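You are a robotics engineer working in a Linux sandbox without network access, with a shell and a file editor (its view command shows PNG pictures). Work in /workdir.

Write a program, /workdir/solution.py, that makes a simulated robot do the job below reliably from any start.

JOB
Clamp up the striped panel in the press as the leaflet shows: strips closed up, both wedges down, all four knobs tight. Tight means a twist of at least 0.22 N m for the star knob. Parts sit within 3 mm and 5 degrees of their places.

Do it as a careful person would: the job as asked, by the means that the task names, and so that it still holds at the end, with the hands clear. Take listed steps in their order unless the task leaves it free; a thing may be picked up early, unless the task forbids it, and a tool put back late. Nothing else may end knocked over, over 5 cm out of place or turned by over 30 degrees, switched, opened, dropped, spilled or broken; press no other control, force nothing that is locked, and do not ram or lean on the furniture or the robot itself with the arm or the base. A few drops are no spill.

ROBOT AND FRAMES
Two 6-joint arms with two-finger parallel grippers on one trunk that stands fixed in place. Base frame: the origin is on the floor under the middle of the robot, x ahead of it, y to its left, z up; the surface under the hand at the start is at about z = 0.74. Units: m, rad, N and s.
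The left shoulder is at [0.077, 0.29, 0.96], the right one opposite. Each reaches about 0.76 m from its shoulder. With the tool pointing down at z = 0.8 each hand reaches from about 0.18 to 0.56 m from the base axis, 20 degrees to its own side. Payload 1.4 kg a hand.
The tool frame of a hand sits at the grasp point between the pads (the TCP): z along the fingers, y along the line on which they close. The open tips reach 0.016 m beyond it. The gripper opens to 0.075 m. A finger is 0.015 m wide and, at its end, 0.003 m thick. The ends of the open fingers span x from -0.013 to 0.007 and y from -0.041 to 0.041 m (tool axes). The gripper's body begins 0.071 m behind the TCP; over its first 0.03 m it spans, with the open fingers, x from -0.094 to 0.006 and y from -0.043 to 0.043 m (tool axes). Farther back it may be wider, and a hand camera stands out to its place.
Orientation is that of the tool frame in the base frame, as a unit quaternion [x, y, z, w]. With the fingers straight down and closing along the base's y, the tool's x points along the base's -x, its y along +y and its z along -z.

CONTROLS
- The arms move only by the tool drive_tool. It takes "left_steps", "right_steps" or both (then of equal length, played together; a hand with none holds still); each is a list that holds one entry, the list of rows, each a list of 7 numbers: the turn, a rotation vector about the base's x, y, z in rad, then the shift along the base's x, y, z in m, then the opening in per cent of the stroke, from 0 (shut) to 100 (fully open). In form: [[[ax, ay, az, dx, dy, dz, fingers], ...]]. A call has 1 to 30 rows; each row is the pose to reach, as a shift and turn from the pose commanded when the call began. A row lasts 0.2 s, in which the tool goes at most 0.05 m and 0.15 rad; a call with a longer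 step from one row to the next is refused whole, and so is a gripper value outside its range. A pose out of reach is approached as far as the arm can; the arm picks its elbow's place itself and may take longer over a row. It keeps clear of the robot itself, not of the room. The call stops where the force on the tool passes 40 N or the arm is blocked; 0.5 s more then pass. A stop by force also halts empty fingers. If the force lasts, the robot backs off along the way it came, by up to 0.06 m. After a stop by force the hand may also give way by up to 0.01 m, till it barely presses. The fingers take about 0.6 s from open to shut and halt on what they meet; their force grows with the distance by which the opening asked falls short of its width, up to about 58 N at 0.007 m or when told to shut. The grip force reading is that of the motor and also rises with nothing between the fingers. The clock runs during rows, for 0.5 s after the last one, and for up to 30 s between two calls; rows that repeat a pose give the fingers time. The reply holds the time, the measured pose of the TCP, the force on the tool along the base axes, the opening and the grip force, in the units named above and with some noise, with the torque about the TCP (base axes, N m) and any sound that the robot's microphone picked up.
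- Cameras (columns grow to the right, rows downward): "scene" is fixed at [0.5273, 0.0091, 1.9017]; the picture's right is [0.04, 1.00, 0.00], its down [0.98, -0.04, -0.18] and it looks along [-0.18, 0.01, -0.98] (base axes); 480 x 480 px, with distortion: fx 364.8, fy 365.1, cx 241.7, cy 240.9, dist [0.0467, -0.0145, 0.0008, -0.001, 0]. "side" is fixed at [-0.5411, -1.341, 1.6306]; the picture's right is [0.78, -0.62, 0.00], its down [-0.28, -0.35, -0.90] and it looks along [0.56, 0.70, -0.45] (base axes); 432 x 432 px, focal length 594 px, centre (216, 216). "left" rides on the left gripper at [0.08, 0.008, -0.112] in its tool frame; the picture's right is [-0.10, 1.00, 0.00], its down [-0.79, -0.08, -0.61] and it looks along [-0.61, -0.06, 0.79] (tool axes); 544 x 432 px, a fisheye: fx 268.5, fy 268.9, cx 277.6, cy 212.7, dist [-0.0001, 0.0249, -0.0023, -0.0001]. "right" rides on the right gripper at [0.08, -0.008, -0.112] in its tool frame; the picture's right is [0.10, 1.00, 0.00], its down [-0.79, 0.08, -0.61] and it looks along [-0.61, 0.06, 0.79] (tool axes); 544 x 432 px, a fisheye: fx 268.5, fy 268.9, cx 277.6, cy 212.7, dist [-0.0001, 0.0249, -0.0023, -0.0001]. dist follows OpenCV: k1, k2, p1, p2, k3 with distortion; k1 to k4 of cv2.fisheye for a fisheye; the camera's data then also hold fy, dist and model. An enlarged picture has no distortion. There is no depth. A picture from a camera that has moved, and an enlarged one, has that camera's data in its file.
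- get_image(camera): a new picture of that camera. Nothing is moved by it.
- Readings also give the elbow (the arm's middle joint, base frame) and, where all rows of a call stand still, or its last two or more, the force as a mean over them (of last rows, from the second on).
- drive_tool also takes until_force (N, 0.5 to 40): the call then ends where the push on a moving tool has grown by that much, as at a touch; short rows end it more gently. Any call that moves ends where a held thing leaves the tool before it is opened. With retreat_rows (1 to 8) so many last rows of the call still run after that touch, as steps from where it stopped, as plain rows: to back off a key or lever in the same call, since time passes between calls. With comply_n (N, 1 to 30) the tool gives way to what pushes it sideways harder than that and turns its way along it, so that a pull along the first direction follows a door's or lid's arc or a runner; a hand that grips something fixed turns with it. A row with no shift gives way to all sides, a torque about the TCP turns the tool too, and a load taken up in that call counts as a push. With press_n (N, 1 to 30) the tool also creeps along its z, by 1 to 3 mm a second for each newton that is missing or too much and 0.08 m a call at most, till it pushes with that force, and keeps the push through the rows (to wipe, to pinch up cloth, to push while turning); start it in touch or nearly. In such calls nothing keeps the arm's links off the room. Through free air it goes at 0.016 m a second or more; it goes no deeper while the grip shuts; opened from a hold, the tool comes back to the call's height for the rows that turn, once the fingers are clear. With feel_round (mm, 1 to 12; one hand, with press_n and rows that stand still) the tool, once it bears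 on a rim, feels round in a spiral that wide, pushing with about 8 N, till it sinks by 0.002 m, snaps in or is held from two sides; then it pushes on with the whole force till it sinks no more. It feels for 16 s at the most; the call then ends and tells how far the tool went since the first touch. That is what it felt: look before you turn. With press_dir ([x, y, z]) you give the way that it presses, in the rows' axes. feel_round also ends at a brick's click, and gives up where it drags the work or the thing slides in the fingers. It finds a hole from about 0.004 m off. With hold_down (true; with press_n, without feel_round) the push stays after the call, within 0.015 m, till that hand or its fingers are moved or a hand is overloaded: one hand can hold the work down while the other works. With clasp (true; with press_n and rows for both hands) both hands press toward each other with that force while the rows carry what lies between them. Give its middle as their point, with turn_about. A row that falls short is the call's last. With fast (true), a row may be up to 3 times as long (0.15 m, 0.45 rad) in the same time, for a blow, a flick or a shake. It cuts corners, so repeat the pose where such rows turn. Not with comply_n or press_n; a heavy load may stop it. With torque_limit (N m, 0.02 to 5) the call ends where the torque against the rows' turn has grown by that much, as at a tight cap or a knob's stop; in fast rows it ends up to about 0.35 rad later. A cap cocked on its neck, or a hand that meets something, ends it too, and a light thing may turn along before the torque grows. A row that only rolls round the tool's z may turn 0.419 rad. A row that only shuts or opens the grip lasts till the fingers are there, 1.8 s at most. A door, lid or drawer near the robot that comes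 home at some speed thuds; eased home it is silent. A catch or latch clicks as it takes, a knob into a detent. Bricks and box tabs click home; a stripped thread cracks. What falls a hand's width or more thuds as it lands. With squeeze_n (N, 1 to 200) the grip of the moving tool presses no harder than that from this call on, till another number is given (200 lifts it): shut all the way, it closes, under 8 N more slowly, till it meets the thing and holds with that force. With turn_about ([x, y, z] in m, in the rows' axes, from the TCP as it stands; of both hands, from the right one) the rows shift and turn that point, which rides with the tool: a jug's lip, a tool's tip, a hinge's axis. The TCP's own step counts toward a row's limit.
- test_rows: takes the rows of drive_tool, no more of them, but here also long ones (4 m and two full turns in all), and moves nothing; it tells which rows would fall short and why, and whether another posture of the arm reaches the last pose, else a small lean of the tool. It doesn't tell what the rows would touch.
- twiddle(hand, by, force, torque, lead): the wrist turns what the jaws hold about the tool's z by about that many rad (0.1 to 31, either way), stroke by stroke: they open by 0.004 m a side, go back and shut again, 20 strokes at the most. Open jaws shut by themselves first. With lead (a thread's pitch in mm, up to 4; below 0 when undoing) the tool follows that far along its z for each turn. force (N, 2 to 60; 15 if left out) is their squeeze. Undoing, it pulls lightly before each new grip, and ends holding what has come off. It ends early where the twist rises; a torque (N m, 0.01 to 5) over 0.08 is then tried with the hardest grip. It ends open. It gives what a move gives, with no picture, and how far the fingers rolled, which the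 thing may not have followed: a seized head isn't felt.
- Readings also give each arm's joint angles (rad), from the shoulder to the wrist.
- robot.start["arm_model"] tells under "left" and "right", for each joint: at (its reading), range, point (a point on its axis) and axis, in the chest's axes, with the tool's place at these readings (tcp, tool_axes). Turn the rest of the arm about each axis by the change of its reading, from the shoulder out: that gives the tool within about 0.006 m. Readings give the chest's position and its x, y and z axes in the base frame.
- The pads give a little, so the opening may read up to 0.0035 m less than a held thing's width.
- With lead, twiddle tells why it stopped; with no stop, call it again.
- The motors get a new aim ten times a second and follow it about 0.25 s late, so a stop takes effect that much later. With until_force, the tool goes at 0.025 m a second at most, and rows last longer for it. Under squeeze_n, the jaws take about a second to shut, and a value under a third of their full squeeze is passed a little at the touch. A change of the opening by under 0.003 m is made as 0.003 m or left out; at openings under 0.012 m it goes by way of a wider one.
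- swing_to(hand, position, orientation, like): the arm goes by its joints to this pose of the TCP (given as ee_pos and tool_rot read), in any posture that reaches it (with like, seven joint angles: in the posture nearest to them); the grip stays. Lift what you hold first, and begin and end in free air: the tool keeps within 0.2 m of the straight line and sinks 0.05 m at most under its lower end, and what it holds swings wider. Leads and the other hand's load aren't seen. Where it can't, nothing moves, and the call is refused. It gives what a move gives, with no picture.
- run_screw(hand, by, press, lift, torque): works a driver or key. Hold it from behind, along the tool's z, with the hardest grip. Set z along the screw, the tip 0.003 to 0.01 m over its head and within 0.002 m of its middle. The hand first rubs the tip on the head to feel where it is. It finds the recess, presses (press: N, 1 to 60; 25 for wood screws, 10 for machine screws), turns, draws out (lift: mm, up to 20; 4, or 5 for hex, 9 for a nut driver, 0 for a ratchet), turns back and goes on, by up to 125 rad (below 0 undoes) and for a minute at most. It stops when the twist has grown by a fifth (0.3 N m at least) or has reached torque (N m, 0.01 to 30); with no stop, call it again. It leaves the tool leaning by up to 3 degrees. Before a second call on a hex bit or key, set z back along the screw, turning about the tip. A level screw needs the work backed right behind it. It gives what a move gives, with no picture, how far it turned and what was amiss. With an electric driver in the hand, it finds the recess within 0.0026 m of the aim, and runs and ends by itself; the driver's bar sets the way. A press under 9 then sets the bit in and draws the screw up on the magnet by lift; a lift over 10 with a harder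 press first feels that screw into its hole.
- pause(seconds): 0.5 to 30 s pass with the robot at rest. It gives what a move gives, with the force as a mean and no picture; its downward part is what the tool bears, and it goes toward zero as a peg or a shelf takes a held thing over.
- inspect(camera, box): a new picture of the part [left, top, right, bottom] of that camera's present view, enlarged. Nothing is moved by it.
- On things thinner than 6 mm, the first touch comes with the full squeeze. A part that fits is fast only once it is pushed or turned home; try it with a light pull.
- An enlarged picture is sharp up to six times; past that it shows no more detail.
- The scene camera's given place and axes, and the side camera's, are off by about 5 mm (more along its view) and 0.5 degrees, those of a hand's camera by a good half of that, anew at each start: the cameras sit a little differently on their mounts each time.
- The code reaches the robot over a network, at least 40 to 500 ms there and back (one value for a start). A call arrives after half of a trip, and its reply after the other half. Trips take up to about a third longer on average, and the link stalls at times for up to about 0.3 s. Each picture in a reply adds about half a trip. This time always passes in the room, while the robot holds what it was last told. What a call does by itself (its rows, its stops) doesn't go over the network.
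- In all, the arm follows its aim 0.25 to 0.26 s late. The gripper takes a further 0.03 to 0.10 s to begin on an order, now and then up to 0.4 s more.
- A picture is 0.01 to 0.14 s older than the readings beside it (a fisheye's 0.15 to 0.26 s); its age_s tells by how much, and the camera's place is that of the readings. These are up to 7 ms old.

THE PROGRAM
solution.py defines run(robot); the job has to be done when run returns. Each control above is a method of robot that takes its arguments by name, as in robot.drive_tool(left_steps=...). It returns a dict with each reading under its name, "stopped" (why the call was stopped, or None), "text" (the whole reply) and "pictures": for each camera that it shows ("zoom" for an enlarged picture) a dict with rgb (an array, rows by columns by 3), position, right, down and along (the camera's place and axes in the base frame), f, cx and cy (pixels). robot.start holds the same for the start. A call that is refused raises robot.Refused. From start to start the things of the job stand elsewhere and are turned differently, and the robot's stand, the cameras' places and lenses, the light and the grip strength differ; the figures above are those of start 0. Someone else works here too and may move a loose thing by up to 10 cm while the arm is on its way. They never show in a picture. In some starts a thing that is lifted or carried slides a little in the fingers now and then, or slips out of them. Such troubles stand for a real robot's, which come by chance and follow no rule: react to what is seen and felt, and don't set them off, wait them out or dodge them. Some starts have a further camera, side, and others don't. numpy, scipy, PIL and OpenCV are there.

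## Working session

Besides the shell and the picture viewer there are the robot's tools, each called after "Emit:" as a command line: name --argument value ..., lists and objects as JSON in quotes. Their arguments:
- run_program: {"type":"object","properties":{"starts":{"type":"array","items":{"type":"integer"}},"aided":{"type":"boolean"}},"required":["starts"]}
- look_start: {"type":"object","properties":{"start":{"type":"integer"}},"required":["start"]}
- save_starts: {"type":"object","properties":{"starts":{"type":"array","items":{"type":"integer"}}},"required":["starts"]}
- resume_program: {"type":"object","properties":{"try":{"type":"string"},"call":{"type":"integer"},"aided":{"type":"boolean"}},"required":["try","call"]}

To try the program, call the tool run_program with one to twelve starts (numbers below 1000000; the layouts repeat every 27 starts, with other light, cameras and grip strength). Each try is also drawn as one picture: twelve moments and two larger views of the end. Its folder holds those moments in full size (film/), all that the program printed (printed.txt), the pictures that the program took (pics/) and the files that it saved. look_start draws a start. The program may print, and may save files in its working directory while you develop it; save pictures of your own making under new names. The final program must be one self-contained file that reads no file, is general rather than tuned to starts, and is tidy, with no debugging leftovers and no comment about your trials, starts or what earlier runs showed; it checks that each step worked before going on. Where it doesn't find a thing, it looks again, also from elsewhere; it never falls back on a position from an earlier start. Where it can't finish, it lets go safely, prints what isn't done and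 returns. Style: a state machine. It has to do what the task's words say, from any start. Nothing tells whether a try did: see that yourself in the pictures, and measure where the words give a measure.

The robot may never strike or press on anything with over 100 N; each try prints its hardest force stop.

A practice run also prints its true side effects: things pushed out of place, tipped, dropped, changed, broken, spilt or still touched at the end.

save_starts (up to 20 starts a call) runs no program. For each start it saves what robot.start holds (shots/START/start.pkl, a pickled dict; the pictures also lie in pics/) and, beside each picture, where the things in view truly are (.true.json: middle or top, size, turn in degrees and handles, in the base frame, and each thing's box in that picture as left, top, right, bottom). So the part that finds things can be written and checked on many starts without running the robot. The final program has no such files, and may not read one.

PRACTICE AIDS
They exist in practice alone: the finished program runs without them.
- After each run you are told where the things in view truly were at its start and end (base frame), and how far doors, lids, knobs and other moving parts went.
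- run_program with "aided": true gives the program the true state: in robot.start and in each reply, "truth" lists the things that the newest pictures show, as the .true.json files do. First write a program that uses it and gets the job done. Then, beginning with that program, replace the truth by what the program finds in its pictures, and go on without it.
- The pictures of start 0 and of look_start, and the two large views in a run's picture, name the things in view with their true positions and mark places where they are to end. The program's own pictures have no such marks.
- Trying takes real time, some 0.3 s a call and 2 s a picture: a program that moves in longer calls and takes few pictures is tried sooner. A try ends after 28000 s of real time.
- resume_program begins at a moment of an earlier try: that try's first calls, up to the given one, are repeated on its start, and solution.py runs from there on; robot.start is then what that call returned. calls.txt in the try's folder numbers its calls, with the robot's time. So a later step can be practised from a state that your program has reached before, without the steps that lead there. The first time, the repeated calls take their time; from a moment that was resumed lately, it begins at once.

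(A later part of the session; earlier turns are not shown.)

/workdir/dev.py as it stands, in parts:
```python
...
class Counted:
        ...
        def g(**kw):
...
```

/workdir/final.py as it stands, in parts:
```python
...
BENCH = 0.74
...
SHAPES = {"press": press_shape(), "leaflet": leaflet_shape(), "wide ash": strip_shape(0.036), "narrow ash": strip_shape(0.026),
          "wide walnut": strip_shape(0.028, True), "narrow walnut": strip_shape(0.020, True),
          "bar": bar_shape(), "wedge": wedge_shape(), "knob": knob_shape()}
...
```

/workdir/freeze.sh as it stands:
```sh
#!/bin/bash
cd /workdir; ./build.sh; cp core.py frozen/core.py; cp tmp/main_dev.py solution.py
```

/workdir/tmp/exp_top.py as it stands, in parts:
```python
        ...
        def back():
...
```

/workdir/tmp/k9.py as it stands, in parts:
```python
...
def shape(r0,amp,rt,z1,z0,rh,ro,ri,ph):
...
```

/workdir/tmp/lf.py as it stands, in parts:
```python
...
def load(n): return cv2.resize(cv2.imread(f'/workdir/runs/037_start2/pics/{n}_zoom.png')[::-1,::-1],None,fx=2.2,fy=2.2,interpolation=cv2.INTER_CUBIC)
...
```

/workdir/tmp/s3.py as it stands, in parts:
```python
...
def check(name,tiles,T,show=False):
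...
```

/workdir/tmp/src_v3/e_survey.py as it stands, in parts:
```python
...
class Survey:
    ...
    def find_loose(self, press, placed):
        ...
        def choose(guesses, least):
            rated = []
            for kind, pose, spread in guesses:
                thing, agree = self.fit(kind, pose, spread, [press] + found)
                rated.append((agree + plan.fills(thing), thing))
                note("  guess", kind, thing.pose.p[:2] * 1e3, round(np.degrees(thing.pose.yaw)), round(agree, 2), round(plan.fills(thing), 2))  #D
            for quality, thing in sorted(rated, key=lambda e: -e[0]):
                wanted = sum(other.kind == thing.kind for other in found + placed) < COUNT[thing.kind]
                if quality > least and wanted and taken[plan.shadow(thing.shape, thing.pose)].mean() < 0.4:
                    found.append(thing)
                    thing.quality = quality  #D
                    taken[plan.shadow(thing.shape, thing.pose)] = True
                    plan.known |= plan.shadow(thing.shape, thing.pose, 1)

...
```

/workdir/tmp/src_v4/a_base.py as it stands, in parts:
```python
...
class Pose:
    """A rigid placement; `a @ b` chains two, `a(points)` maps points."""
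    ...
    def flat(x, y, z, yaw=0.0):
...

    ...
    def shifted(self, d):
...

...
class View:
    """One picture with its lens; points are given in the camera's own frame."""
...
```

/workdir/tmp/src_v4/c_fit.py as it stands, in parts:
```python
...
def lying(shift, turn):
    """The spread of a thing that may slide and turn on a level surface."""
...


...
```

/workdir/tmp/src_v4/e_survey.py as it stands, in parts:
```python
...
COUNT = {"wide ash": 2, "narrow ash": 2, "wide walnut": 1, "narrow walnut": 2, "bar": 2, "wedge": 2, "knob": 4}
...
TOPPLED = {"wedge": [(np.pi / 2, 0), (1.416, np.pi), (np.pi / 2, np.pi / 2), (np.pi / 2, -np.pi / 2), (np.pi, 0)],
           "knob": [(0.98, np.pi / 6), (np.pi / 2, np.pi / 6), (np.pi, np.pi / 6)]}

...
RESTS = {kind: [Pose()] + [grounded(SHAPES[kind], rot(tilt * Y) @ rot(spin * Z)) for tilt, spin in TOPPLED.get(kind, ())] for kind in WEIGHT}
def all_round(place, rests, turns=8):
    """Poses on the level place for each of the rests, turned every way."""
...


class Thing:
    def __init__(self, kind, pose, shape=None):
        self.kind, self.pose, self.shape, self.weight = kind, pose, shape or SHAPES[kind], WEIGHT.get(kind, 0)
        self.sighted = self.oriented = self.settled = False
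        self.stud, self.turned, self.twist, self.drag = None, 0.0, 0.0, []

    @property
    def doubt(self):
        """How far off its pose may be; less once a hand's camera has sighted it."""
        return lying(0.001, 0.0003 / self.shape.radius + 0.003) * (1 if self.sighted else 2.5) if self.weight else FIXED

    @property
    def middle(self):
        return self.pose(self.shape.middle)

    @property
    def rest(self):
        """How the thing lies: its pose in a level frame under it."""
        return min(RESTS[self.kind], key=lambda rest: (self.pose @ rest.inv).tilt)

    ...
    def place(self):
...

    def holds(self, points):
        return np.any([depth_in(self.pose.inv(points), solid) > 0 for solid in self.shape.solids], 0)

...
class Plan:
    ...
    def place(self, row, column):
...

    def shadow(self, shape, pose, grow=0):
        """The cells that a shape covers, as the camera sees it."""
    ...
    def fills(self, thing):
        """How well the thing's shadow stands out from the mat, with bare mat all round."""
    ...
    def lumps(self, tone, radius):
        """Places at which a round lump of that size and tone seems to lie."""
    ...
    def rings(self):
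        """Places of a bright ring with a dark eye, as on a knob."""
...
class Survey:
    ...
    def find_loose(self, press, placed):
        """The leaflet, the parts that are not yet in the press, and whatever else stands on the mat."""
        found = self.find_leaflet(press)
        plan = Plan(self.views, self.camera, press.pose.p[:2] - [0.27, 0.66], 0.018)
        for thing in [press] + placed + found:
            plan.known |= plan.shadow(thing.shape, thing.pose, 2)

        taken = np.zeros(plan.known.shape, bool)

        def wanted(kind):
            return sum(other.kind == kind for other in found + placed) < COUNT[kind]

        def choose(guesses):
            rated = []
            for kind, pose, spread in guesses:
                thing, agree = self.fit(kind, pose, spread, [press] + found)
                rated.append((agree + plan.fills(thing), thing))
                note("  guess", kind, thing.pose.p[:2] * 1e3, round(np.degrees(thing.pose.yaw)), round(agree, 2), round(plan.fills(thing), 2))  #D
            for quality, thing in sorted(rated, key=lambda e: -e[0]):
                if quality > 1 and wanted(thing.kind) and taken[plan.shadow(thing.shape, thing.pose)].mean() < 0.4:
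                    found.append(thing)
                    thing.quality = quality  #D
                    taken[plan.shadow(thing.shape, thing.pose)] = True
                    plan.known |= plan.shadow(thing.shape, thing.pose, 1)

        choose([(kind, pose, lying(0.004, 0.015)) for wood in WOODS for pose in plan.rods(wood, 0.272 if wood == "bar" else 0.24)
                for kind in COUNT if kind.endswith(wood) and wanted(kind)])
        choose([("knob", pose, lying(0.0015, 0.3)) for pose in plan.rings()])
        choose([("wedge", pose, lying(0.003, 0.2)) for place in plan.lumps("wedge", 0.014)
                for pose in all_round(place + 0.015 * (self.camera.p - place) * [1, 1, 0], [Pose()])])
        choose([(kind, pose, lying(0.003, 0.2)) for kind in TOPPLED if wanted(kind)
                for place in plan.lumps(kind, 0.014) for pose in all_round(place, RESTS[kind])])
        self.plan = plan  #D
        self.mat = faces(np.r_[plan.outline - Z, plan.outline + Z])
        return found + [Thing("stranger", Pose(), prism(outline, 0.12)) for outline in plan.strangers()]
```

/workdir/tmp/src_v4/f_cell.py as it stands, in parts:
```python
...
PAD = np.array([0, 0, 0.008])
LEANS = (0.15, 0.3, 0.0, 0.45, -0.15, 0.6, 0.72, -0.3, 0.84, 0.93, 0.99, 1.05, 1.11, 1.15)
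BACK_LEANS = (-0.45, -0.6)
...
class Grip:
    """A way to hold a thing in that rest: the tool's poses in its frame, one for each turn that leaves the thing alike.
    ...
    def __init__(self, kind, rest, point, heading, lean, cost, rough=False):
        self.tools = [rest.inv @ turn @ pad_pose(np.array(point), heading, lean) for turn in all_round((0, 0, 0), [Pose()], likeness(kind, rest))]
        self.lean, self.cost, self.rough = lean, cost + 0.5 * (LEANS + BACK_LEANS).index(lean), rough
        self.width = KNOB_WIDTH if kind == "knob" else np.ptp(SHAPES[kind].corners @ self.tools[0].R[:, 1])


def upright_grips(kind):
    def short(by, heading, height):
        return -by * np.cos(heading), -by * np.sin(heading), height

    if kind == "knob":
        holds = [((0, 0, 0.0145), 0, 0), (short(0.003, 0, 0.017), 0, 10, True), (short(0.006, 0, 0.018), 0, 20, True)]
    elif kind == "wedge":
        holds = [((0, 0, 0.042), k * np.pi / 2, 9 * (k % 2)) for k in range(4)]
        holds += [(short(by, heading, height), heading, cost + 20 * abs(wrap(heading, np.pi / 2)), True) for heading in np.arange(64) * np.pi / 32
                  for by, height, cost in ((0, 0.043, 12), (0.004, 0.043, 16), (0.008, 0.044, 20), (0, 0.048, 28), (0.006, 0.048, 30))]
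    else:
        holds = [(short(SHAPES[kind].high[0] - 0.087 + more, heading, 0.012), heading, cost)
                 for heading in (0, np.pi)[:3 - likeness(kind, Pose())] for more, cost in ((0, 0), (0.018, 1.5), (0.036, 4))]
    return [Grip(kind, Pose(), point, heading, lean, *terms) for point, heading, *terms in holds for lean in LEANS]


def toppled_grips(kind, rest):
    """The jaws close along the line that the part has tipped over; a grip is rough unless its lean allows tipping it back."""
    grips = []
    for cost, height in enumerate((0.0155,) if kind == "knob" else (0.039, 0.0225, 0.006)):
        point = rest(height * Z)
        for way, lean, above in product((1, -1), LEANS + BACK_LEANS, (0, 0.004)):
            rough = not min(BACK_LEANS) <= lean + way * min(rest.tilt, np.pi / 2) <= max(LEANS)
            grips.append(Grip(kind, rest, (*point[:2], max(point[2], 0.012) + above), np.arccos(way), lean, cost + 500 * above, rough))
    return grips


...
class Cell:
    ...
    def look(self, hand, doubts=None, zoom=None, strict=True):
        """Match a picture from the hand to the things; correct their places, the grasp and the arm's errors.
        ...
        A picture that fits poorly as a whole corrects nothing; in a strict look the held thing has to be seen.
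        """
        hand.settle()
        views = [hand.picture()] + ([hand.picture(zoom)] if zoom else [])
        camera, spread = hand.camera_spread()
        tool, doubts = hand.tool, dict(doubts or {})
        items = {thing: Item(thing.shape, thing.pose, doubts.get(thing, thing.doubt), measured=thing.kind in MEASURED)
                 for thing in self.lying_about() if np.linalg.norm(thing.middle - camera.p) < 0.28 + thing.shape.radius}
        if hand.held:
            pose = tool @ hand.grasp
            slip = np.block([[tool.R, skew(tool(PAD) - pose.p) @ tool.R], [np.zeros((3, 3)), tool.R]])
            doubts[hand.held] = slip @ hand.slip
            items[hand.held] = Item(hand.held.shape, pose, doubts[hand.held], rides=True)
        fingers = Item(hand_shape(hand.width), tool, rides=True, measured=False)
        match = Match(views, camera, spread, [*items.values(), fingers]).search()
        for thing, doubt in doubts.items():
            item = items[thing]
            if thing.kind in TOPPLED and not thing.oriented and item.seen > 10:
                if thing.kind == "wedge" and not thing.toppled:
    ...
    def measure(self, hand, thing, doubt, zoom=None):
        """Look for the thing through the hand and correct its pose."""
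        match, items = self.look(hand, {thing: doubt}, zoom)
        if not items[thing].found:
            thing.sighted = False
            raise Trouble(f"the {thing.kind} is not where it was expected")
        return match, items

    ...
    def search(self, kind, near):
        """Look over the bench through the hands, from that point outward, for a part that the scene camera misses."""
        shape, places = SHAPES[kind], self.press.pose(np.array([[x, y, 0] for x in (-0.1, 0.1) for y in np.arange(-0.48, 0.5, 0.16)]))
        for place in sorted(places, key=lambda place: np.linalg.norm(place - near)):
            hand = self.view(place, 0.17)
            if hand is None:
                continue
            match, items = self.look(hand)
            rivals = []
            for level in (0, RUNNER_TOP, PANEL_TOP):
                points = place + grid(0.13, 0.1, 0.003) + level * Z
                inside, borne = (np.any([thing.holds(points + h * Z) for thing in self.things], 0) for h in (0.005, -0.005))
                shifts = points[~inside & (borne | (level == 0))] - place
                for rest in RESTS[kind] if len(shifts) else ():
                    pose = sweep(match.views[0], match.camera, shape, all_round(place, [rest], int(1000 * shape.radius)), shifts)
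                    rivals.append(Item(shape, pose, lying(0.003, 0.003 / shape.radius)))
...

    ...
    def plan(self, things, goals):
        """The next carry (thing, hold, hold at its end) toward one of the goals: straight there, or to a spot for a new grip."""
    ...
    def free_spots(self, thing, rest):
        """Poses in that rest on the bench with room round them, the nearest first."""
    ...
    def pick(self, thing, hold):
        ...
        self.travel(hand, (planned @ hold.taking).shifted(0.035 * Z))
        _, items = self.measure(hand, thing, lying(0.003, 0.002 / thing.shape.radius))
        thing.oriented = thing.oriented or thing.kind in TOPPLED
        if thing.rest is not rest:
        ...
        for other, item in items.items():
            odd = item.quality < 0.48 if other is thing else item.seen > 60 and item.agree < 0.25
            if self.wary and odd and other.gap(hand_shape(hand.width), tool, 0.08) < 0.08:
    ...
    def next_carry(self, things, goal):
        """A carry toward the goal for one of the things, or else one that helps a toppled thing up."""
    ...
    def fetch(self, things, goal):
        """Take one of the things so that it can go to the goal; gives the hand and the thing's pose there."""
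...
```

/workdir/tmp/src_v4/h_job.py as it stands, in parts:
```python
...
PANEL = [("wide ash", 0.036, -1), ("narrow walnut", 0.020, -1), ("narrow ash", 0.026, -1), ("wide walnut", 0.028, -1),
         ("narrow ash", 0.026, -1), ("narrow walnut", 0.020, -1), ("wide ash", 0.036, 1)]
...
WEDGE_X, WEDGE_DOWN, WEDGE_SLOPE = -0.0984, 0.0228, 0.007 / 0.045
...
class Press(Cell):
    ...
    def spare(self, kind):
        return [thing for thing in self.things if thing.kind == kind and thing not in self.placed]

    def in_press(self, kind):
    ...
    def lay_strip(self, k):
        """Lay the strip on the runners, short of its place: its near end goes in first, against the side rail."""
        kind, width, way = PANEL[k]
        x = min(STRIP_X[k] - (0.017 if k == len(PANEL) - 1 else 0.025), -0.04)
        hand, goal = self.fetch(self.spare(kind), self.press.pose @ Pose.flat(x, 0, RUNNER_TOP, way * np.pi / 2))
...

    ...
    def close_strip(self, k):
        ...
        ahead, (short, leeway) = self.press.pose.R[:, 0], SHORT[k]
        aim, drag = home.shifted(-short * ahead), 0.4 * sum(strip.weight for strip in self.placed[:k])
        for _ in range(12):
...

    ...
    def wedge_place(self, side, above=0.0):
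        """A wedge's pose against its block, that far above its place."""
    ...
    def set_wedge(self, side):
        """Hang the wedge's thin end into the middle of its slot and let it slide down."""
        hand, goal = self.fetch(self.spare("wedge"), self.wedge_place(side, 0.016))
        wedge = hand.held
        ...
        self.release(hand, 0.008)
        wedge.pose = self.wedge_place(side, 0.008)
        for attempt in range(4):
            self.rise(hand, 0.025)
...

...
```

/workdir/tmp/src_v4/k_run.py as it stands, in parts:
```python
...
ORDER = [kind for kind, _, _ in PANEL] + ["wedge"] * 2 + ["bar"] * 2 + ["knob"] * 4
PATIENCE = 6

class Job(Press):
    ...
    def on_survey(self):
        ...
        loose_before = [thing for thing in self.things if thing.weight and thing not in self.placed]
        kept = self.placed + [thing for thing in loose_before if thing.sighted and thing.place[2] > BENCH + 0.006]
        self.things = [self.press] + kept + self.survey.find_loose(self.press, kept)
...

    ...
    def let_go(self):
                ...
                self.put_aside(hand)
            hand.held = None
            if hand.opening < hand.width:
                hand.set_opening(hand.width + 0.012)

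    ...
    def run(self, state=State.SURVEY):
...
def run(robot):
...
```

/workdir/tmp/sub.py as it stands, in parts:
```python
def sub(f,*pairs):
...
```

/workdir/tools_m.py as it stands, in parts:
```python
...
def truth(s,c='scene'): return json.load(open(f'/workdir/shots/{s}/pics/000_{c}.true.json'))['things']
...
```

```bash
cd /workdir/tmp; python - <<'E'
from sub import sub
sub('h_job.py',
('''        return [thing for thing in self.things if thing.kind == kind and thing not in self.placed]
''','''        """The parts of that kind that may be used next: one that was left lying in the press goes before all others."""
        things = [thing for thing in self.things if thing.kind == kind and thing not in self.placed]
        return [thing for thing in things if thing.off_bench] or things
'''),
('aim, drag = home.shifted(-short * ahead),','aim, drag = home.shifted(-(short + 0.002) * ahead),'),
('        kind, width, way = PANEL[k]\n','        kind, _, way = PANEL[k]\n'),
('hand, goal = self.fetch(self.spare("wedge"),','hand, _ = self.fetch(self.spare("wedge"),'),
('        wedge.pose = self.wedge_place(side, 0.008)\n','        wedge.pose = self.wedge_place(side, min((slack - 0.0013) / WEDGE_SLOPE, 0.01))\n'),
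)
sub('e_survey.py',
('self.stud, self.turned, self.twist, self.drag = None, 0.0, 0.0, []','self.misses, self.stud, self.turned, self.twist, self.drag = 0, None, 0.0, 0.0, []'),
('''    def holds(self, points):''','''    @property
    def off_bench(self):
        return self.place[2] > BENCH + 0.006

    def holds(self, points):'''),
('"knob": [(0.98, np.pi / 6)','"knob": [(np.pi / 4, np.pi / 6)'),
)
sub('k_run.py',
('if thing.sighted and thing.place[2] > BENCH + 0.006]','if thing.off_bench and thing.misses < 2]'),
)
sub('f_cell.py',
('''        if not items[thing].found:
            thing.sighted = False
''','''        thing.misses = 0 if items[thing].found else thing.misses + 1
        if thing.misses:
'''),
('''            match, items = self.look(hand)
            rivals = []''','''            match, _ = self.look(hand)
            rivals = []'''),
('self.lean, self.cost, self.rough = lean, cost + 0.5 * (LEANS + BACK_LEANS).index(lean), rough','self.cost, self.rough = cost + 0.5 * (LEANS + BACK_LEANS).index(lean), rough\n        self.lean = lean  #D'),
('''        _, items = self.measure(hand, thing, lying(0.003, 0.002 / thing.shape.radius))
''','''        _, items = self.look(hand) if hold.grip.rough else self.measure(hand, thing, lying(0.003, 0.002 / thing.shape.radius))
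'''),
('''item.quality < 0.48 if other is thing else item.seen > 60''','''item.quality < 0.48 if other is thing and not hold.grip.rough else item.seen > 60'''),
('(0, 0.048, 28), (0.006, 0.048, 30))]','(0, 0.048, 28), (0.006, 0.048, 30), (0.009, 0.049, 36))]'),
('1.05, 1.11, 1.15)','1.05, 1.11, 1.15, 1.19, 1.22)'),
)
E
cd ..; ./freeze.sh; cat tmp/w3.py; cat tmp/f2.py; cat tmp/s3.py; grep -n "FETCH wedge\|TROUBLE\|^STATE SET_W\|^pick wedge\|^gripped wedge" runs/049_start203/notes.txt | cut -c1-170
```

```text
import sys,pickle,time; sys.path.insert(0,'/workdir')
from dev import *
job,n,_=pickle.load(open(sys.argv[1],'rb')); w=job.spare('wedge')[0]; R=np.random.default_rng(0); res=[]; print(job.press.pose.inv(w.pose.p),np.degrees(w.pose.yaw))
for h in job.hands:
  for i in range(40000):
    hd,lean,roll,by,ht=R.uniform(-1.3,1.3),R.uniform(.9,1.5),R.uniform(-.6,.6)*(i%2),R.uniform(0,.01),R.uniform(.04,.05)
    tool=pad_pose(w.pose.p+[-by*np.cos(hd),-by*np.sin(hd),ht],hd,lean); tool=tool.nudged(np.r_[0,0,0,roll*tool.R[:,2]],tool(PAD))
    q=h.solve(tool,.02)
    if q is None: continue
    g=job.clearance(tool,0.046,ignore=[w],beyond=.01)
    if g>0: res.append((round(g*1e3,1),h.name,*np.round([np.degrees(hd),lean,roll,by*1e3,ht*1e3,q[2]],2).tolist()))
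print(len(res))
for r in sorted([r for r in res if r[4]==0],key=lambda r:-min(r[0],3)-10*r[-1])[:6]+sorted(res,key=lambda r:-min(r[0],3)-10*r[-1])[:6]: print(r)
import sys,re; sys.path.insert(0,'/workdir')
from dev import *
class Fake:
    start=load(0); Refused=Exception
pp=pickle.load(open('/workdir/tmp/presspos.pkl','rb'))
def world(s):
    job=Job(Fake()); job.survey.mat=faces(box(-.22,.44,-.58,.49,-1,1)+[pp[s][0],pp[s][1],0]); p=pp[s]; P=Pose.flat(.415+.05*round((p[0]-.415)/.05),-.07+.05*round((p[1]+.07)/.05),BENCH)
    job.press=Thing('press',P); T={}
    for cam in ('scene','side','left','right'):
        try: tt=truth(s,cam)
        except Exception as e: continue
        for t in tt: T[(t['name'],tuple(t.get('centre',[])))]=t
    job.things=[job.press]+[Thing(k,p@Pose.flat(0,0,0,np.pi/2) if k=='wedge' else p) for k,p in true_things(T.values())]
    lp,ly=pickle.load(open('/workdir/tmp/leaf.pkl','rb'))[s]; job.things.append(Thing('leaflet',Pose.flat(*(P.p[:2]+lp[:2]),BENCH,ly)))
    return job
def steps(job):
    P=job.press.pose
    for k,(kind,w,ways) in enumerate(PANEL):
        yield kind,P@Pose.flat(min(STRIP_X[k]-(0.017 if k==6 else .025),-.04),0,RUNNER_TOP,ways*np.pi/2),P@Pose.flat(STRIP_X[k],0,RUNNER_TOP,ways*np.pi/2)
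    for s in (-1,1): g=job.wedge_place(s,.016); yield 'wedge',g,g
    for s in (-1,1): g=P@Pose.flat(0,s*STUD_Y,PANEL_TOP); yield 'bar',g,g
    for e in (1,-1):
        for s in (-1,1): g=P@Pose.flat(e*STUD_X,s*STUD_Y,THREAD_START); yield 'knob',g,g
if __name__=='__main__':
  for s in eval(sys.argv[1]):
    job=world(s); out=[]; t0=time.time()
    for kind,goal,final in steps(job):
        things=job.spare(kind); txt=''
        try:
            for n in range(4):
                c=job.next_carry(things,goal)
                if c is None: raise Trouble()
                t,hold,end=c; place=end.pose
                txt+=(f"[R{hold.grip.cost:.0f}]" if hold.grip.rough else '')+f"{hold.hand.name[0]}{hold.grip.lean:.1f}"[0]+f"{hold.grip.lean*10:.0f}"+(f"({hold.cost:.0f},{end.cost:.0f})" if max(hold.cost,end.cost)>3.5 else '')
                if place is goal: break
                t.pose=place; things=[t]; txt+='>'
        except Trouble as e: txt+='FAIL'; t=things[0]
        t.pose=final; job.placed.append(t); out.append(txt)
    print(s,' '.join(out[:7]),'|',' '.join(out[7:9]),'|',' '.join(out[9:11]),'|',' '.join(out[11:]),f'{time.time()-t0:.0f}s',flush=True)
import sys,glob; sys.path.insert(0,'/workdir')
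from dev import *
import core,os
class Rep:
    def __init__(s,tiles): s.t=list(tiles); s.i=0
    def get_image(s,camera): s.i=0; return {'pictures':{'scene':s.t[0]}}
    def inspect(s,camera,box): s.i+=1; return {'pictures':{'zoom':s.t[min(s.i,len(s.t)-1)]}}
def check(name,tiles,T,show=False):
    lines=[]; core.note=lambda *a:lines.append(' '.join(map(str,a)))
    t0=time.time(); S=Survey(Rep(tiles)); press=S.find_press(); F=S.find_loose(press,[])
    tt=[(k,p@Pose.flat(0,0,0,np.pi/2) if k=='wedge' else p) for k,p in true_things(T)]
    pp=press.pose.p; off=Pose.flat(.415+.05*round((pp[0]-.415)/.05),-.07+.05*round((pp[1]+.07)/.05),BENCH)@press.pose.inv
    out=[]; used=set()
    for t in F:
        if t.kind not in COUNT: continue
        p=off@t.pose; k,q=min(tt,key=lambda e:np.linalg.norm(e[1].p-p.p)); d=np.linalg.norm((q.p-p.p)[:2])*1e3
        dy=np.degrees(wrap(p.yaw-q.yaw,{'knob':np.pi/3,'wedge':2*np.pi}.get(k,np.pi))); used.add(id(q))
        out.append(f"{''.join(w[0] for w in t.kind.split())}{t.quality:.1f}"+('' if k==t.kind and d<4 and abs(dy)<(2 if t.shape.radius>.1 else 8) else f'[!{k} {d:.0f}mm {dy:.0f}]'))
    miss=[(k,p.p[:2]) for k,p in tt if id(p) not in used]
    print(name,' '.join(out),'MISS %s'%miss if miss else '',[t.kind for t in F if t.kind not in COUNT],f'{time.time()-t0:.0f}s',flush=True)
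    if show: print('\n'.join(lines))
    return S,F
if __name__=='__main__':
  for s in eval(sys.argv[1]):
    L=pickle.load(open(f'/workdir/runs/008_start{s}/log.pkl','rb')); check(s,L['tiles'],L['truth'],len(sys.argv)>2)
393:STATE SET_WEDGE 268 521.0
394:FETCH wedge right lean 0.3  cost 0 0.443 [ 0.46 -0.34  0.74] 0.0 direct
400:pick wedge seen off [ 0.73  0.42  0.    0.    0.   -6.78] 0.98
403:gripped wedge 0.029 0.03 off [-0.15  0.11  0.41]
437:STATE SET_WEDGE 310 588.1
444:FETCH wedge right lean 1.15 rough cost 14.1357 0 [0.72 0.01 0.74] 0.0 (array([ 0.52, -0.1 ,  0.74]), 0.0)
450:pick wedge seen off [  8.88   7.9    0.     0.     0.   -44.24] 0.67
451:FETCH wedge right lean 1.15 rough cost 38.8367 0 [0.73 0.02 0.74] 0.0 (array([ 0.52, -0.1 ,  0.74]), 0.0)
455:pick wedge seen off [-1.22  0.55  0.    0.    0.   -0.49] 0.47
456:TROUBLE a wedge has been moved
514:STATE SET_WEDGE 345 663.7
519:FETCH wedge right lean 1.15 rough cost 12.0648 0 [0.73 0.01 0.74] 0.0 (array([ 0.47, -0.1 ,  0.74]), 0.0)
525:pick wedge seen off [  2.5   10.39   0.     0.     0.   -49.4 ] 0.54
526:TROUBLE no way to bring a wedge to its place
584:STATE SET_WEDGE 374 734.5
588:FETCH wedge right lean 1.15 rough cost 14.2726 0 [0.72 0.01 0.74] 0.0 (array([ 0.52, -0.1 ,  0.74]), 0.0)
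594:pick wedge seen off [12.08  4.88  0.    0.    0.   75.99] 0.68
595:TROUBLE no way to bring a wedge to its place
653:STATE SET_WEDGE 403 806.7
657:FETCH wedge right lean 1.15 rough cost 13.8715 0 [0.72 0.01 0.74] 0.0 (array([ 0.52, -0.1 ,  0.74]), 0.0)
663:pick wedge seen off [12.01  9.42  0.    0.    0.   53.34] 0.58
664:TROUBLE no way to bring a wedge to its place
722:STATE SET_WEDGE 432 876.8
726:FETCH wedge right lean 1.15 rough cost 13.6321 0 [0.72 0.01 0.74] 0.0 (array([ 0.52, -0.1 ,  0.74]), 0.0)
732:pick wedge seen off [  7.74   6.83   0.     0.     0.   -11.54] 0.64
733:FETCH wedge right lean 1.15 rough cost 16.2903 0 [0.73 0.02 0.74] 0.0 (array([ 0.52, -0.1 ,  0.74]), 0.0)
739:pick wedge seen off [ 0.28  0.06  0.    0.    0.   22.04] 0.74
743:gripped wedge 0.026 0.027 off [ 2.6  -0.89 -0.26]
755:FETCH wedge right lean 0.99  cost 0 4.2346 [ 0.51 -0.1   0.74] 0.0 direct
759:pick wedge seen off [ 1.79  3.38  0.   -0.    0.   -0.05] 0.86
762:gripped wedge 0.029 0.03 off [ 1.91 -0.04  1.14]
856:TROUBLE a wedge does not enter its slot
922:STATE SET_WEDGE 600 1154.2
923:FETCH wedge left lean 0.15  cost 0 0 [0.42 0.3  0.74] 0.0 direct
927:pick wedge seen off [ 0.03 -0.25  0.    0.    0.   -0.4 ] 0.91
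930:gripped wedge 0.029 0.03 off [-0.22 -0.42  0.72]
1210:TROUBLE the knob is not where it was expected
```

```bash
cd /workdir/tmp; python - <<'E'
from sub import sub
sub('e_survey.py',
('''        def choose(guesses):
''','''        def standing(kind):
            if kind == "knob":
                return [(kind, pose, lying(0.0015, 0.3)) for pose in plan.rings()]
            return [(kind, pose, lying(0.003, 0.2)) for place in plan.lumps(kind, 0.014)
                    for pose in all_round(place + 0.015 * (self.camera.p - place) * [1, 1, 0], [Pose()])]

        def toppled(kind):
            places = plan.lumps(kind, 0.014) + [pose.p for pose in plan.rings() if kind == "knob"]
            return [(kind, pose, lying(0.004, 0.2)) for place in places for pose in all_round(place, RESTS[kind][1:])]

        def choose(guesses, least):
'''),
('rated.append((agree + plan.fills(thing), thing))','rated.append((agree + plan.fills(thing) - 0.1 * thing.toppled, thing))'),
('if quality > 1 and wanted','if quality > least and wanted'),
('''                for kind in COUNT if kind.endswith(wood) and wanted(kind)])
        choose([("knob", pose, lying(0.0015, 0.3)) for pose in plan.rings()])
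        choose([("wedge", pose, lying(0.003, 0.2)) for place in plan.lumps("wedge", 0.014)
                for pose in all_round(place + 0.015 * (self.camera.p - place) * [1, 1, 0], [Pose()])])
        choose([(kind, pose, lying(0.003, 0.2)) for kind in TOPPLED if wanted(kind)
                for place in plan.lumps(kind, 0.014) for pose in all_round(place, RESTS[kind])])
''','''                for kind in COUNT if kind.endswith(wood) and wanted(kind)], 1.0)
        for kind in ("knob", "wedge"):
            choose(standing(kind), 1.5)
        choose([guess for kind in TOPPLED if wanted(kind) for guess in standing(kind) + toppled(kind)], 1.0)
'''),
('''            plan.known |= plan.shadow(thing.shape, thing.pose, 2)

        taken''','''            plan.known |= plan.shadow(thing.shape, thing.pose, 2)
        taken'''),
)
sub('k_run.py',
('''            hand.held = None
            if hand.opening''','''            if hand.held:
                hand.held.misses, hand.held = LOST, None
            if hand.opening'''),
('thing.misses < 2]','thing.misses < LOST]'),
('PATIENCE = 6','# After so many troubles in a row the job is given up; after so many misses a part counts as lost.\nPATIENCE, LOST = 6, 2'),
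)
E
cd ..; ./freeze.sh; (python tmp/s3.py "range(0,27,2)" > tmp/s3a.txt 2>&1 &  python tmp/s3.py "range(1,27,2)" > tmp/s3b.txt 2>&1; wait); cat tmp/s3a.txt tmp/s3b.txt | sed 's/ [wn][aw]1\.[5-9]//g; s/ b1\.[5-9]//g' | cut -c1-150; grep "^STATE\|^TRUTH\|^TROUBLE" runs/049_start210/notes.txt runs/049_start202/notes.txt -h | cut -c1-200 | head -60; ls runs/049_start210/pics | sed -n '1,30p' | tr '\n' ' '
```

```text
Traceback (most recent call last):
  File "/workdir/tmp/s3.py", line 25, in <module>
    L=pickle.load(open(f'/workdir/runs/008_start{s}/log.pkl','rb')); check(s,L['tiles'],L['truth'],len(sys.argv)>2)
                  ~~~~^^^^^^^^^^^^^^^^^^^^^^^^^^^^^^^^^^^^^^^^^^^^
FileNotFoundError: [Errno 2] No such file or directory: '/workdir/runs/008_start0/log.pkl'
Traceback (most recent call last):
  File "/workdir/tmp/s3.py", line 25, in <module>
    L=pickle.load(open(f'/workdir/runs/008_start{s}/log.pkl','rb')); check(s,L['tiles'],L['truth'],len(sys.argv)>2)
                  ~~~~^^^^^^^^^^^^^^^^^^^^^^^^^^^^^^^^^^^^^^^^^^^^
FileNotFoundError: [Errno 2] No such file or directory: '/workdir/runs/008_start1/log.pkl'
STATE wedge[0.03] 37
TROUBLE the wedge is not where it was expected
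TRUTH {'centre': [0.631, -0.377, 0.763], 'size': [0.03, 0.027, 0.046], 'yaw': -98.0, 'tilt': 0, 'foot_top_z': [0.74, 0.786]}
TRUTH seen [ 0.63 -0.38  0.74] 0 1.9139 79
TRUTH {'centre': [0.617, -0.35, 0.763], 'size': [0.03, 0.027, 0.046], 'yaw': -90.0, 'tilt': 0, 'foot_top_z': [0.74, 0.786]}
STATE wedge[0.06] 111
TRUTH {'centre': [0.62, -0.298, 0.755], 'size': [0.03, 0.027, 0.046], 'yaw': -68.0, 'tilt': 90, 'foot_top_z': [0.74, 0.77]}
TRUTH seen [ 0.62 -0.29  0.74] 0 1.2524 137
TROUBLE no way to bring a wedge to its place
TROUBLE no way to bring a wedge to its place
TROUBLE no way to bring a wedge to its place
TROUBLE no way to bring a wedge to its place
TRUTH {'centre': [0.62, -0.298, 0.755], 'size': [0.03, 0.027, 0.046], 'yaw': -68.0, 'tilt': 90, 'foot_top_z': [0.74, 0.77]}
STATE wedge[1] 214
TROUBLE noplan
TROUBLE noplan
TROUBLE noplan
TROUBLE noplan
TRUTH {'centre': [0.62, -0.298, 0.755], 'size': [0.03, 0.027, 0.046], 'yaw': -68.0, 'tilt': 90, 'foot_top_z': [0.74, 0.77]}
TRUTH seen [ 0.62 -0.29  0.74] 0 1.2266 290
TROUBLE no way to bring a wedge to its place
TROUBLE no way to bring a wedge to its place
TROUBLE no way to bring a wedge to its place
TROUBLE no way to bring a wedge to its place
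TRUTH {'centre': [0.62, -0.298, 0.755], 'size': [0.03, 0.027, 0.046], 'yaw': -68.0, 'tilt': 90, 'foot_top_z': [0.74, 0.77]}
STATE wedge[3] 364
TROUBLE noplan
TROUBLE noplan
TROUBLE noplan
TROUBLE noplan
TRUTH {'centre': [0.62, -0.298, 0.755], 'size': [0.03, 0.027, 0.046], 'yaw': -68.0, 'tilt': 90, 'foot_top_z': [0.74, 0.77]}
TRUTH seen [ 0.62 -0.29  0.74] 0 1.2639 438
TROUBLE no way to bring a wedge to its place
TROUBLE no way to bring a wedge to its place
TROUBLE no way to bring a wedge to its place
TROUBLE no way to bring a wedge to its place
TRUTH {'centre': [0.62, -0.298, 0.755], 'size': [0.03, 0.027, 0.046], 'yaw': -68.0, 'tilt': 90, 'foot_top_z': [0.74, 0.77]}
STATE wedge[2] 512
TROUBLE noplan
TROUBLE noplan
TROUBLE noplan
TROUBLE noplan
TRUTH {'centre': [0.62, -0.298, 0.755], 'size': [0.03, 0.027, 0.046], 'yaw': -68.0, 'tilt': 90, 'foot_top_z': [0.74, 0.77]}
TRUTH seen [ 0.62 -0.29  0.74] 0 1.2312 591
TROUBLE no way to bring a wedge to its place
TROUBLE no way to bring a wedge to its place
TROUBLE no way to bring a wedge to its place
TROUBLE no way to bring a wedge to its place
TRUTH {'centre': [0.62, -0.298, 0.755], 'size': [0.03, 0.027, 0.046], 'yaw': -68.0, 'tilt': 90, 'foot_top_z': [0.74, 0.77]}
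STATE wedge[1,5] 664
TROUBLE noplan
TROUBLE noplan
TROUBLE noplan
TROUBLE noplan
TROUBLE noplan
TROUBLE noplan
TROUBLE noplan
TROUBLE noplan
TRUTH {'centre': [0.62, -0.298, 0.755], 'size': [0.03, 0.027, 0.046], 'yaw': -68.0, 'tilt': 90, 'foot_top_z': [0.74, 0.77]}
TRUTH seen [ 0.62 -0.29  0.74] 0 1.211 773
000_left.json 000_left.png 000_right.json 000_right.png 000_scene.json 000_scene.png 000_side.json 000_side.png 003_scene.json 003_scene.png 004_zoom.json 004_zoom.png 005_zoom.json 005_zoom.png 006_zoom.json 006_zoom.png 007_zoom.json 007_zoom.png 008_zoom.json 008_zoom.png 009_zoom.json 009_zoom.png 010_zoom.json 010_zoom.png 011_zoom.json 011_zoom.png 012_zoom.json 012_zoom.png 018_left.json 018_left.png 
```

```bash
cd /workdir; ls -d runs/008* | tr '\n' ' '; cat tools_m.py | head -30; ls runs | sed 's/_start.*//' | uniq -c | tr '\n' ' '
```

```text
runs/008_start14 runs/008_start16 runs/008_start18 runs/008_start2 runs/008_start23 runs/008_start5 import pickle, numpy as np, cv2, json
from PIL import Image
def load(s): return pickle.load(open(f'/workdir/shots/{s}/start.pkl','rb'))
def truth(s,c='scene'): return json.load(open(f'/workdir/shots/{s}/pics/000_{c}.true.json'))['things']
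def save(a,n): Image.fromarray(a).save('/workdir/tmp/'+n)
def grid(ims,nc):
    h=max(i.shape[0] for i in ims); w=max(i.shape[1] for i in ims)
    nr=(len(ims)+nc-1)//nc
    G=np.zeros((nr*h,nc*w,3),np.uint8)
    for k,i in enumerate(ims):
        G[k//nc*h:k//nc*h+i.shape[0],k%nc*w:k%nc*w+i.shape[1]]=i
    return G
      1 003       1 004       1 005       1 006       2 007       6 008       1 009       1 010       1 011       1 012       1 013       1 014       1 015       1 016       1 017       1 018       1 019       1 020       1 021       1 022       1 023       1 024       1 025       1 026       1 027       1 028       6 029       1 030       1 031       1 032       1 033       1 034       1 035       1 036       1 037       1 038       1 039       1 040       1 041       1 042       1 043       1 044       1 045       3 046       4 047       8 048       5 049 
```

```bash
cd /workdir; cat > tmp/s4.py <<'E'
import sys,glob,re; sys.path.insert(0,'/workdir'); sys.path.insert(0,'/workdir/tmp')
from s3 import *
def pic(f):
    d=json.load(open(f)); d['rgb']=np.array(Image.open(f[:-4]+'png').convert('RGB')); return d
def tiles(run,before=None):
    """the last survey whose calls come before that call (or the first)"""
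    fs=sorted([f for f in glob.glob(f'/workdir/runs/{run}/pics/*.json') if 'true' not in f],key=lambda f:int(os.path.basename(f).split('_')[0])); n=[int(os.path.basename(f).split('_')[0]) for f in fs]
    idx=[i for i,f in enumerate(fs[:-6]) if f.endswith('scene.json') and n[i]>0 and all(g.endswith('zoom.json') for g in fs[i+1:i+6])]
    i=idx[0] if before is None else [i for i in idx if n[i]<before][-1]
    out=[pic(fs[i])]
    for f in fs[i+1:i+9]:
        if not f.endswith('zoom.json'): break
        out.append(pic(f))
    return out
if __name__=='__main__':
  for a in sys.argv[1:]:
    run,*b=a.split(':'); s=int(run.split('start')[1])%27
    if not b:
        T={}
        for cam in ('scene','side','left','right'):
            with suppress(Exception):
                for t in truth(s,cam): T[(t['name'],tuple(t.get('centre',[])))]=t
        check(f'{run}/{s}',tiles(run),list(T.values()))
    else:
        job,n,_=pickle.load(open(f'/workdir/runs/{run}/ck_{b[0]}.pkl','rb')); S=job.survey; tl=tiles(run,n); S.views=[View(t) for t in tl]
        lines=[]; core.note=lambda *a:lines.append(' '.join(map(str,a))); t0=time.time()
        F=S.find_loose(job.press,job.placed); print(a,[(t.kind[0],round(t.quality,2),RESTS[t.kind].index(t.rest),(t.middle*1e3).round().tolist()) for t in F if t.kind in TOPPLED],f'{time.time()-t0:.0f}s')
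E
(python tmp/s4.py $(cd runs; ls -d 048* ) > tmp/s3a.txt 2>&1 &  python tmp/s4.py $(cd runs; ls -d 047* 049_start20[035]) 049_start210:137 049_start202:319 > tmp/s3b.txt 2>&1; wait); cat tmp/s3a.txt tmp/s3b.txt | sed 's/ [wn][aw]1\.[5-9]//g; s/ b1\.[5-9]//g' | cut -c1-330;  grep "^STATE\|^TRUTH" runs/049_start202/notes.txt -h | cut -c1-200 | head -20
```

```text
048_start201/12 b2.0 nw2.0 nw1.3 k1.7 k1.7 k1.6 k1.5 w1.9 w1.8  ['leaflet', 'stranger', 'stranger'] 9s
048_start202/13 b2.0 na2.0 wa2.0 ww2.0 k1.8 k1.7 k1.6 w2.0[!wedge 1mm 180] w1.9[!wedge 1mm 180] k1.5[!knob 2mm 11]  ['leaflet', 'stranger', 'stranger', 'stranger'] 13s
048_start204/15 k1.7 k1.7 k1.7 k1.7 w1.9 w1.7  ['leaflet', 'stranger', 'stranger'] 9s
048_start206/17 nw2.0 k1.8 k1.8 k1.7[!knob 5mm 1] w1.8 w1.8 k1.4  ['leaflet', 'stranger', 'stranger'] 15s
048_start208/19 k1.7 k1.7 k1.6[!knob 0mm -9] k1.6[!knob 0mm -9] w2.0 w1.9  ['leaflet', 'stranger', 'stranger'] 8s
048_start209/20 wa2.0 na2.0 k1.8 k1.7 k1.7[!knob 1mm 12] w2.0 w1.9 k1.3  ['leaflet', 'stranger', 'stranger', 'stranger', 'stranger'] 13s
048_start210/21 b2.0 b2.0 k1.7 k1.7 k1.6 k1.5 w2.0 w1.9  ['leaflet', 'stranger', 'stranger'] 9s
048_start211/22 k1.8 k1.7 k1.7 k1.6 w1.9 w1.8  ['leaflet', 'stranger', 'stranger', 'stranger', 'stranger'] 9s
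047_start124/16 k1.8[!knob 3mm -10] k1.7 k1.7 w1.9 w1.9 k1.4[!knob 2mm -12]  ['leaflet', 'stranger', 'stranger'] 14s
047_start133/25 b2.0[!bar 4mm 0] k1.8 k1.7 k1.7 k1.6[!knob 1mm -14] w1.9 w1.8  ['leaflet', 'stranger', 'stranger'] 8s
047_start140/5 na2.0 k1.7 k1.6[!knob 1mm -10] k1.6[!knob 1mm -14] w2.0 w1.7 k1.2  ['leaflet', 'stranger', 'stranger'] 15s
047_start149/14 wa2.0 k1.6 k1.6 w1.8 w1.6 k1.5 k1.1  ['leaflet', 'stranger', 'stranger', 'stranger'] 14s
049_start200/11 b2.0 k1.6 k1.6[!knob 1mm 20] k1.6[!knob 0mm -29] k1.5[!knob 0mm 24] w2.0 w1.9  ['leaflet', 'stranger', 'stranger'] 9s
049_start203/14 b2.0 ww2.0 b2.0 k1.7 k1.7 w1.9 w1.7 k1.5[!knob 1mm 12] k1.1  ['leaflet', 'stranger', 'stranger'] 15s
049_start205/16 b2.0 b2.0 k1.8 k1.7 k1.5 w1.9 w1.8 k1.4  ['leaflet', 'stranger', 'stranger', 'stranger'] 14s
049_start210:137 [('k', 1.75, 0, [530.0, -226.0, 751.0]), ('k', 1.74, 0, [247.0, -500.0, 751.0]), ('k', 1.65, 0, [250.0, -375.0, 751.0]), ('k', 1.63, 0, [234.0, 38.0, 751.0]), ('w', 1.91, 0, [609.0, -103.0, 762.0]), ('w', 1.91, 0, [617.0, -350.0, 762.0])] 8s
049_start202:319 [('k', 1.79, 0, [714.0, -303.0, 751.0]), ('k', 1.7, 0, [563.0, -300.0, 751.0]), ('k', 1.53, 0, [518.0, -484.0, 751.0]), ('w', 1.99, 0, [574.0, -215.0, 762.0]), ('w', 1.88, 0, [580.0, -116.0, 762.0]), ('k', 1.54, 0, [452.0, -498.0, 751.0])] 12s
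STATE knob[0.03] 35
TRUTH {'centre': [0.33, -0.477, 0.751], 'size': [0.035, 0.035, 0.022], 'yaw': 72.0, 'tilt': 0, 'foot_top_z': [0.74, 0.762]}
TRUTH seen [ 0.33 -0.48  0.74] 0 1.6546 62
TRUTH {'centre': [0.569, -0.302, 0.751], 'size': [0.035, 0.035, 0.022], 'yaw': 90.0, 'tilt': 0, 'foot_top_z': [0.74, 0.762]}
STATE knob[0.06] 95
TRUTH {'centre': [0.583, -0.38, 0.751], 'size': [0.035, 0.035, 0.022], 'yaw': 89.0, 'tilt': 0, 'foot_top_z': [0.74, 0.762]}
TRUTH seen [ 0.58 -0.38  0.74] 0 1.6003 143
TRUTH {'centre': [0.573, -0.35, 0.751], 'size': [0.035, 0.035, 0.022], 'yaw': 89.0, 'tilt': 0, 'foot_top_z': [0.74, 0.762]}
STATE knob[1] 173
TRUTH {'centre': [0.621, -0.305, 0.754], 'size': [0.035, 0.035, 0.022], 'yaw': 160.0, 'tilt': 45, 'foot_top_z': [0.73, 0.778]}
TRUTH seen [ 0.62 -0.3   0.74] 0 1.4283 203
TRUTH {'centre': [0.562, -0.303, 0.751], 'size': [0.035, 0.035, 0.022], 'yaw': 153.0, 'tilt': 0, 'foot_top_z': [0.74, 0.762]}
STATE knob[2] 265
TRUTH {'centre': [0.621, -0.401, 0.758], 'size': [0.035, 0.035, 0.022], 'yaw': 180.0, 'tilt': 90, 'foot_top_z': [0.737, 0.779]}
TRUTH seen [ 0.62 -0.4   0.74] 2 1.6646 319
TRUTH {'centre': [0.621, -0.401, 0.758], 'size': [0.035, 0.035, 0.022], 'yaw': 180.0, 'tilt': 90, 'foot_top_z': [0.737, 0.779]}
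STATE knob[2,3] 392
TRUTH {'centre': [0.621, -0.401, 0.758], 'size': [0.035, 0.035, 0.022], 'yaw': 180.0, 'tilt': 90, 'foot_top_z': [0.737, 0.779]}
TRUTH seen [ 0.62 -0.4   0.74] 2 1.6894 474
TRUTH {'centre': [0.621, -0.401, 0.758], 'size': [0.035, 0.035, 0.022], 'yaw': 180.0, 'tilt': 90, 'foot_top_z': [0.737, 0.779]}
```

```bash
cd /workdir; ls runs/049_start210/pics | grep json | sed 's/.json//' | awk -F_ '$1>105 && $1<145' | tr '\n' ' '; ls runs/049_start210/pics | wc -l;  ls runs/049_start202/pics | grep json | sed 's/.json//' | grep scene | tr '\n' ' '
```

```text
107_right 108_zoom 112_right 113_zoom 120_scene 121_zoom 122_zoom 123_zoom 124_zoom 125_zoom 126_zoom 127_zoom 128_zoom 129_scene 132_right 140_right 141_zoom 1116
000_scene 003_scene 065_scene 074_scene 102_scene 111_scene 119_scene 154_scene 163_scene 186_scene 195_scene 218_scene 227_scene 253_scene 284_scene 293_scene 341_scene 350_scene 357_scene 374_scene 391_scene 407_scene 416_scene 425_scene 426_scene 435_scene 444_scene 453_scene 462_scene 471_scene 480_scene 489_scene 498_scene 507_scene 514_scene 529_scene 544_scene 559_scene 568_scene 577_scene 
```

```bash
cd /workdir; ls runs/049_start210/pics | grep json | sed 's/.json//' | grep scene | head -12| tr '\n' ' '; sed -i 's/tl=tiles(run,n)/tl=tiles(run,int(b[1]))/' tmp/s4.py; python tmp/s4.py 049_start210:137:170  049_start202:203:227 049_start202:319:350
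```

```text
000_scene 003_scene 054_scene 084_scene 093_scene 120_scene 129_scene 148_scene 157_scene 168_scene 187_scene 203_scene 049_start210:137:170 [('k', 1.77, 0, [247.0, -500.0, 751.0]), ('k', 1.75, 0, [530.0, -226.0, 751.0]), ('k', 1.67, 0, [250.0, -375.0, 751.0]), ('k', 1.57, 0, [234.0, 38.0, 751.0]), ('w', 1.91, 0, [609.0, -103.0, 762.0]), ('w', 1.71, 4, [619.0, -298.0, 755.0])] 14s
049_start202:203:227 [('k', 1.79, 0, [714.0, -303.0, 751.0]), ('k', 1.6, 0, [452.0, -498.0, 751.0]), ('k', 1.56, 0, [518.0, -484.0, 751.0]), ('w', 1.99, 0, [574.0, -215.0, 762.0]), ('w', 1.88, 0, [580.0, -116.0, 762.0]), ('k', 1.66, 3, [621.0, -301.0, 751.0])] 11s
049_start202:319:350 [('k', 1.76, 0, [714.0, -303.0, 751.0]), ('k', 1.54, 0, [518.0, -484.0, 751.0]), ('w', 1.99, 0, [574.0, -215.0, 762.0]), ('w', 1.9, 0, [580.0, -116.0, 762.0]), ('k', 1.6, 0, [452.0, -498.0, 751.0]), ('k', 1.58, 2, [623.0, -399.0, 757.0])] 12s
```

```bash
cd /workdir/tmp; python - <<'E'
from sub import sub
sub('f_cell.py',
('''    """The jaws close along the line that the part has tipped over; a grip is rough unless its lean allows tipping it back."""
    grips = []
''','''    """A grip is rough unless its jaws close along the line that the part has tipped over and its lean allows tipping it back."""
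    grips = [Grip(kind, rest, (0, 0, height), way * np.pi / 2, lean, 5, True) for way, lean, height in product((1, -1), LEANS, (0.014, 0.019))]
'''),
('KNOB_WIDTH if kind == "knob" else','KNOB_WIDTH if kind == "knob" and rest.tilt == 0 else'),
)
E
cd ..; ./freeze.sh; cat tmp/p2.py
```

```text
import sys,pickle,time; sys.path.insert(0,'/workdir')
from dev import *
job,n,_=pickle.load(open(sys.argv[1],'rb'))
for t in job.things: t.shape=SHAPES.get(t.kind,t.shape)
kind=sys.argv[2]; t=min(job.spare(kind),key=lambda t:np.linalg.norm(t.place[:2]-eval(sys.argv[3])))
for k in range(1,len(RESTS[kind])):
  for yaw in (0,.8,1.6,3.1):
    t.pose=Pose.flat(*t.place,yaw)@RESTS[kind][k]; t0=time.time()
    better=grounded(t.shape,rot(-min(t.rest.tilt,np.pi/2)*Y)@t.rest.R); goals=list(job.free_spots(t,better)); G=GRIPS[kind][t.rest]
    if yaw==0:
      ends=[e for h in job.hands for g in G if not g.rough and (e:=next(filter(None,(job.find_hold(h,t,goal,g,False) for goal in goals)),None))]
      print('goals',len(goals),'spots',sorted({tuple(np.round(g.p[:2],1).tolist()) for g in goals}) if k==1 else '','ends',sorted({(e.hand.name[0],e.grip.lean) for e in ends}),round(time.time()-t0))
    t0=time.time(); c=job.next_carry([t],None)
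    print(k,yaw,c and (c[1].hand.name,c[1].grip.lean,c[2].pose.p,round(c[2].pose.tilt,1)),round(time.time()-t0))
```

```bash
cd /workdir; cat > tmp/p2.py <<'E'
import sys,pickle,time; sys.path.insert(0,'/workdir')
from dev import *
job,n,_=pickle.load(open(sys.argv[1],'rb'))
for t in job.things: t.shape=SHAPES.get(t.kind,t.shape); t.misses=0
kind=sys.argv[2]; t=job.spare(kind)[0]; R=np.random.default_rng(0); spots=list(job.free_spots(t,Pose()))
print(len(spots))
for k in range(1,len(RESTS[kind])):
  for rep in range(3):
    p=spots[R.integers(len(spots))].p; t.pose=Pose.flat(*p,R.uniform(0,7))@RESTS[kind][k]; t0=time.time(); out=[]
    for i in range(5):
      c=job.next_carry([t],None)
      if c is None: out.append('FAIL'); break
      t.pose=c[2].pose; out.append(f"{c[1].hand.name[0]}{c[1].grip.lean}{'R'*c[1].grip.rough}>{RESTS[kind].index(t.rest)}")
      if not t.toppled: break
    print(k,p[:2],*out,round(time.time()-t0),flush=True)
E
(timeout 550 python tmp/p2.py runs/049_start205/ck_311.pkl wedge > tmp/s3a.txt 2>&1 & timeout 550 python tmp/p2.py runs/049_start205/ck_311.pkl knob > tmp/s3b.txt 2>&1; wait); cat tmp/s3a.txt tmp/s3b.txt
```

```text
252
1 [0.57 0.35] l-0.45>0 4
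1 [0.47 0.25] l0.15R>1 l-0.45>0 9
1 [ 0.57 -0.3 ] r0.3R>1 r-0.45>0 9
2 [ 0.62 -0.3 ] r0.45R>2 r-0.3>0 11
2 [0.47 0.2 ] l-0.3>0 5
2 [0.42 0.2 ] r0.84>0 6
3 [0.52 0.25] l0.15R>3 l-0.45>0 9
3 [0.52 0.35] l0.15R>3 l-0.45>0 9
3 [0.57 0.2 ] l0.3R>3 l-0.45>0 10
4 [0.57 0.35] l0.3R>4 l-0.45>0 9
4 [0.57 0.35] l0.3R>4 l-0.45>0 9
4 [ 0.47 -0.3 ] r0.99>0 4
5 [ 0.57 -0.3 ] r0.99>1 r0.15R>1 r-0.45>0 11
5 [ 0.42 -0.3 ] r0.15R>5 l0.99>1 l0.15R>1 l-0.45>0 14
5 [ 0.62 -0.25] r0.45R>5 r0.99>1 r0.15R>1 r-0.45>0 13
30
1 [0.57 0.35] l0.15>0 1
1 [0.42 0.25] l0.0>0 1
1 [ 0.52 -0.3 ] r0.15>0 1
2 [ 0.57 -0.3 ] r0.3R>2 r-0.6>0 2
2 [0.57 0.25] l0.3R>2 l-0.6>0 2
2 [0.47 0.25] r0.99>0 1
3 [0.62 0.25] l0.72R>3 l-0.6>2 l0.3R>2 l-0.6>0 6
3 [0.47 0.35] l0.15R>3 l-0.6>2 l0.15R>2 l-0.6>0 4
3 [0.62 0.2 ] l0.45R>3 l-0.6>2 l0.15R>2 l0.99>0 5
```

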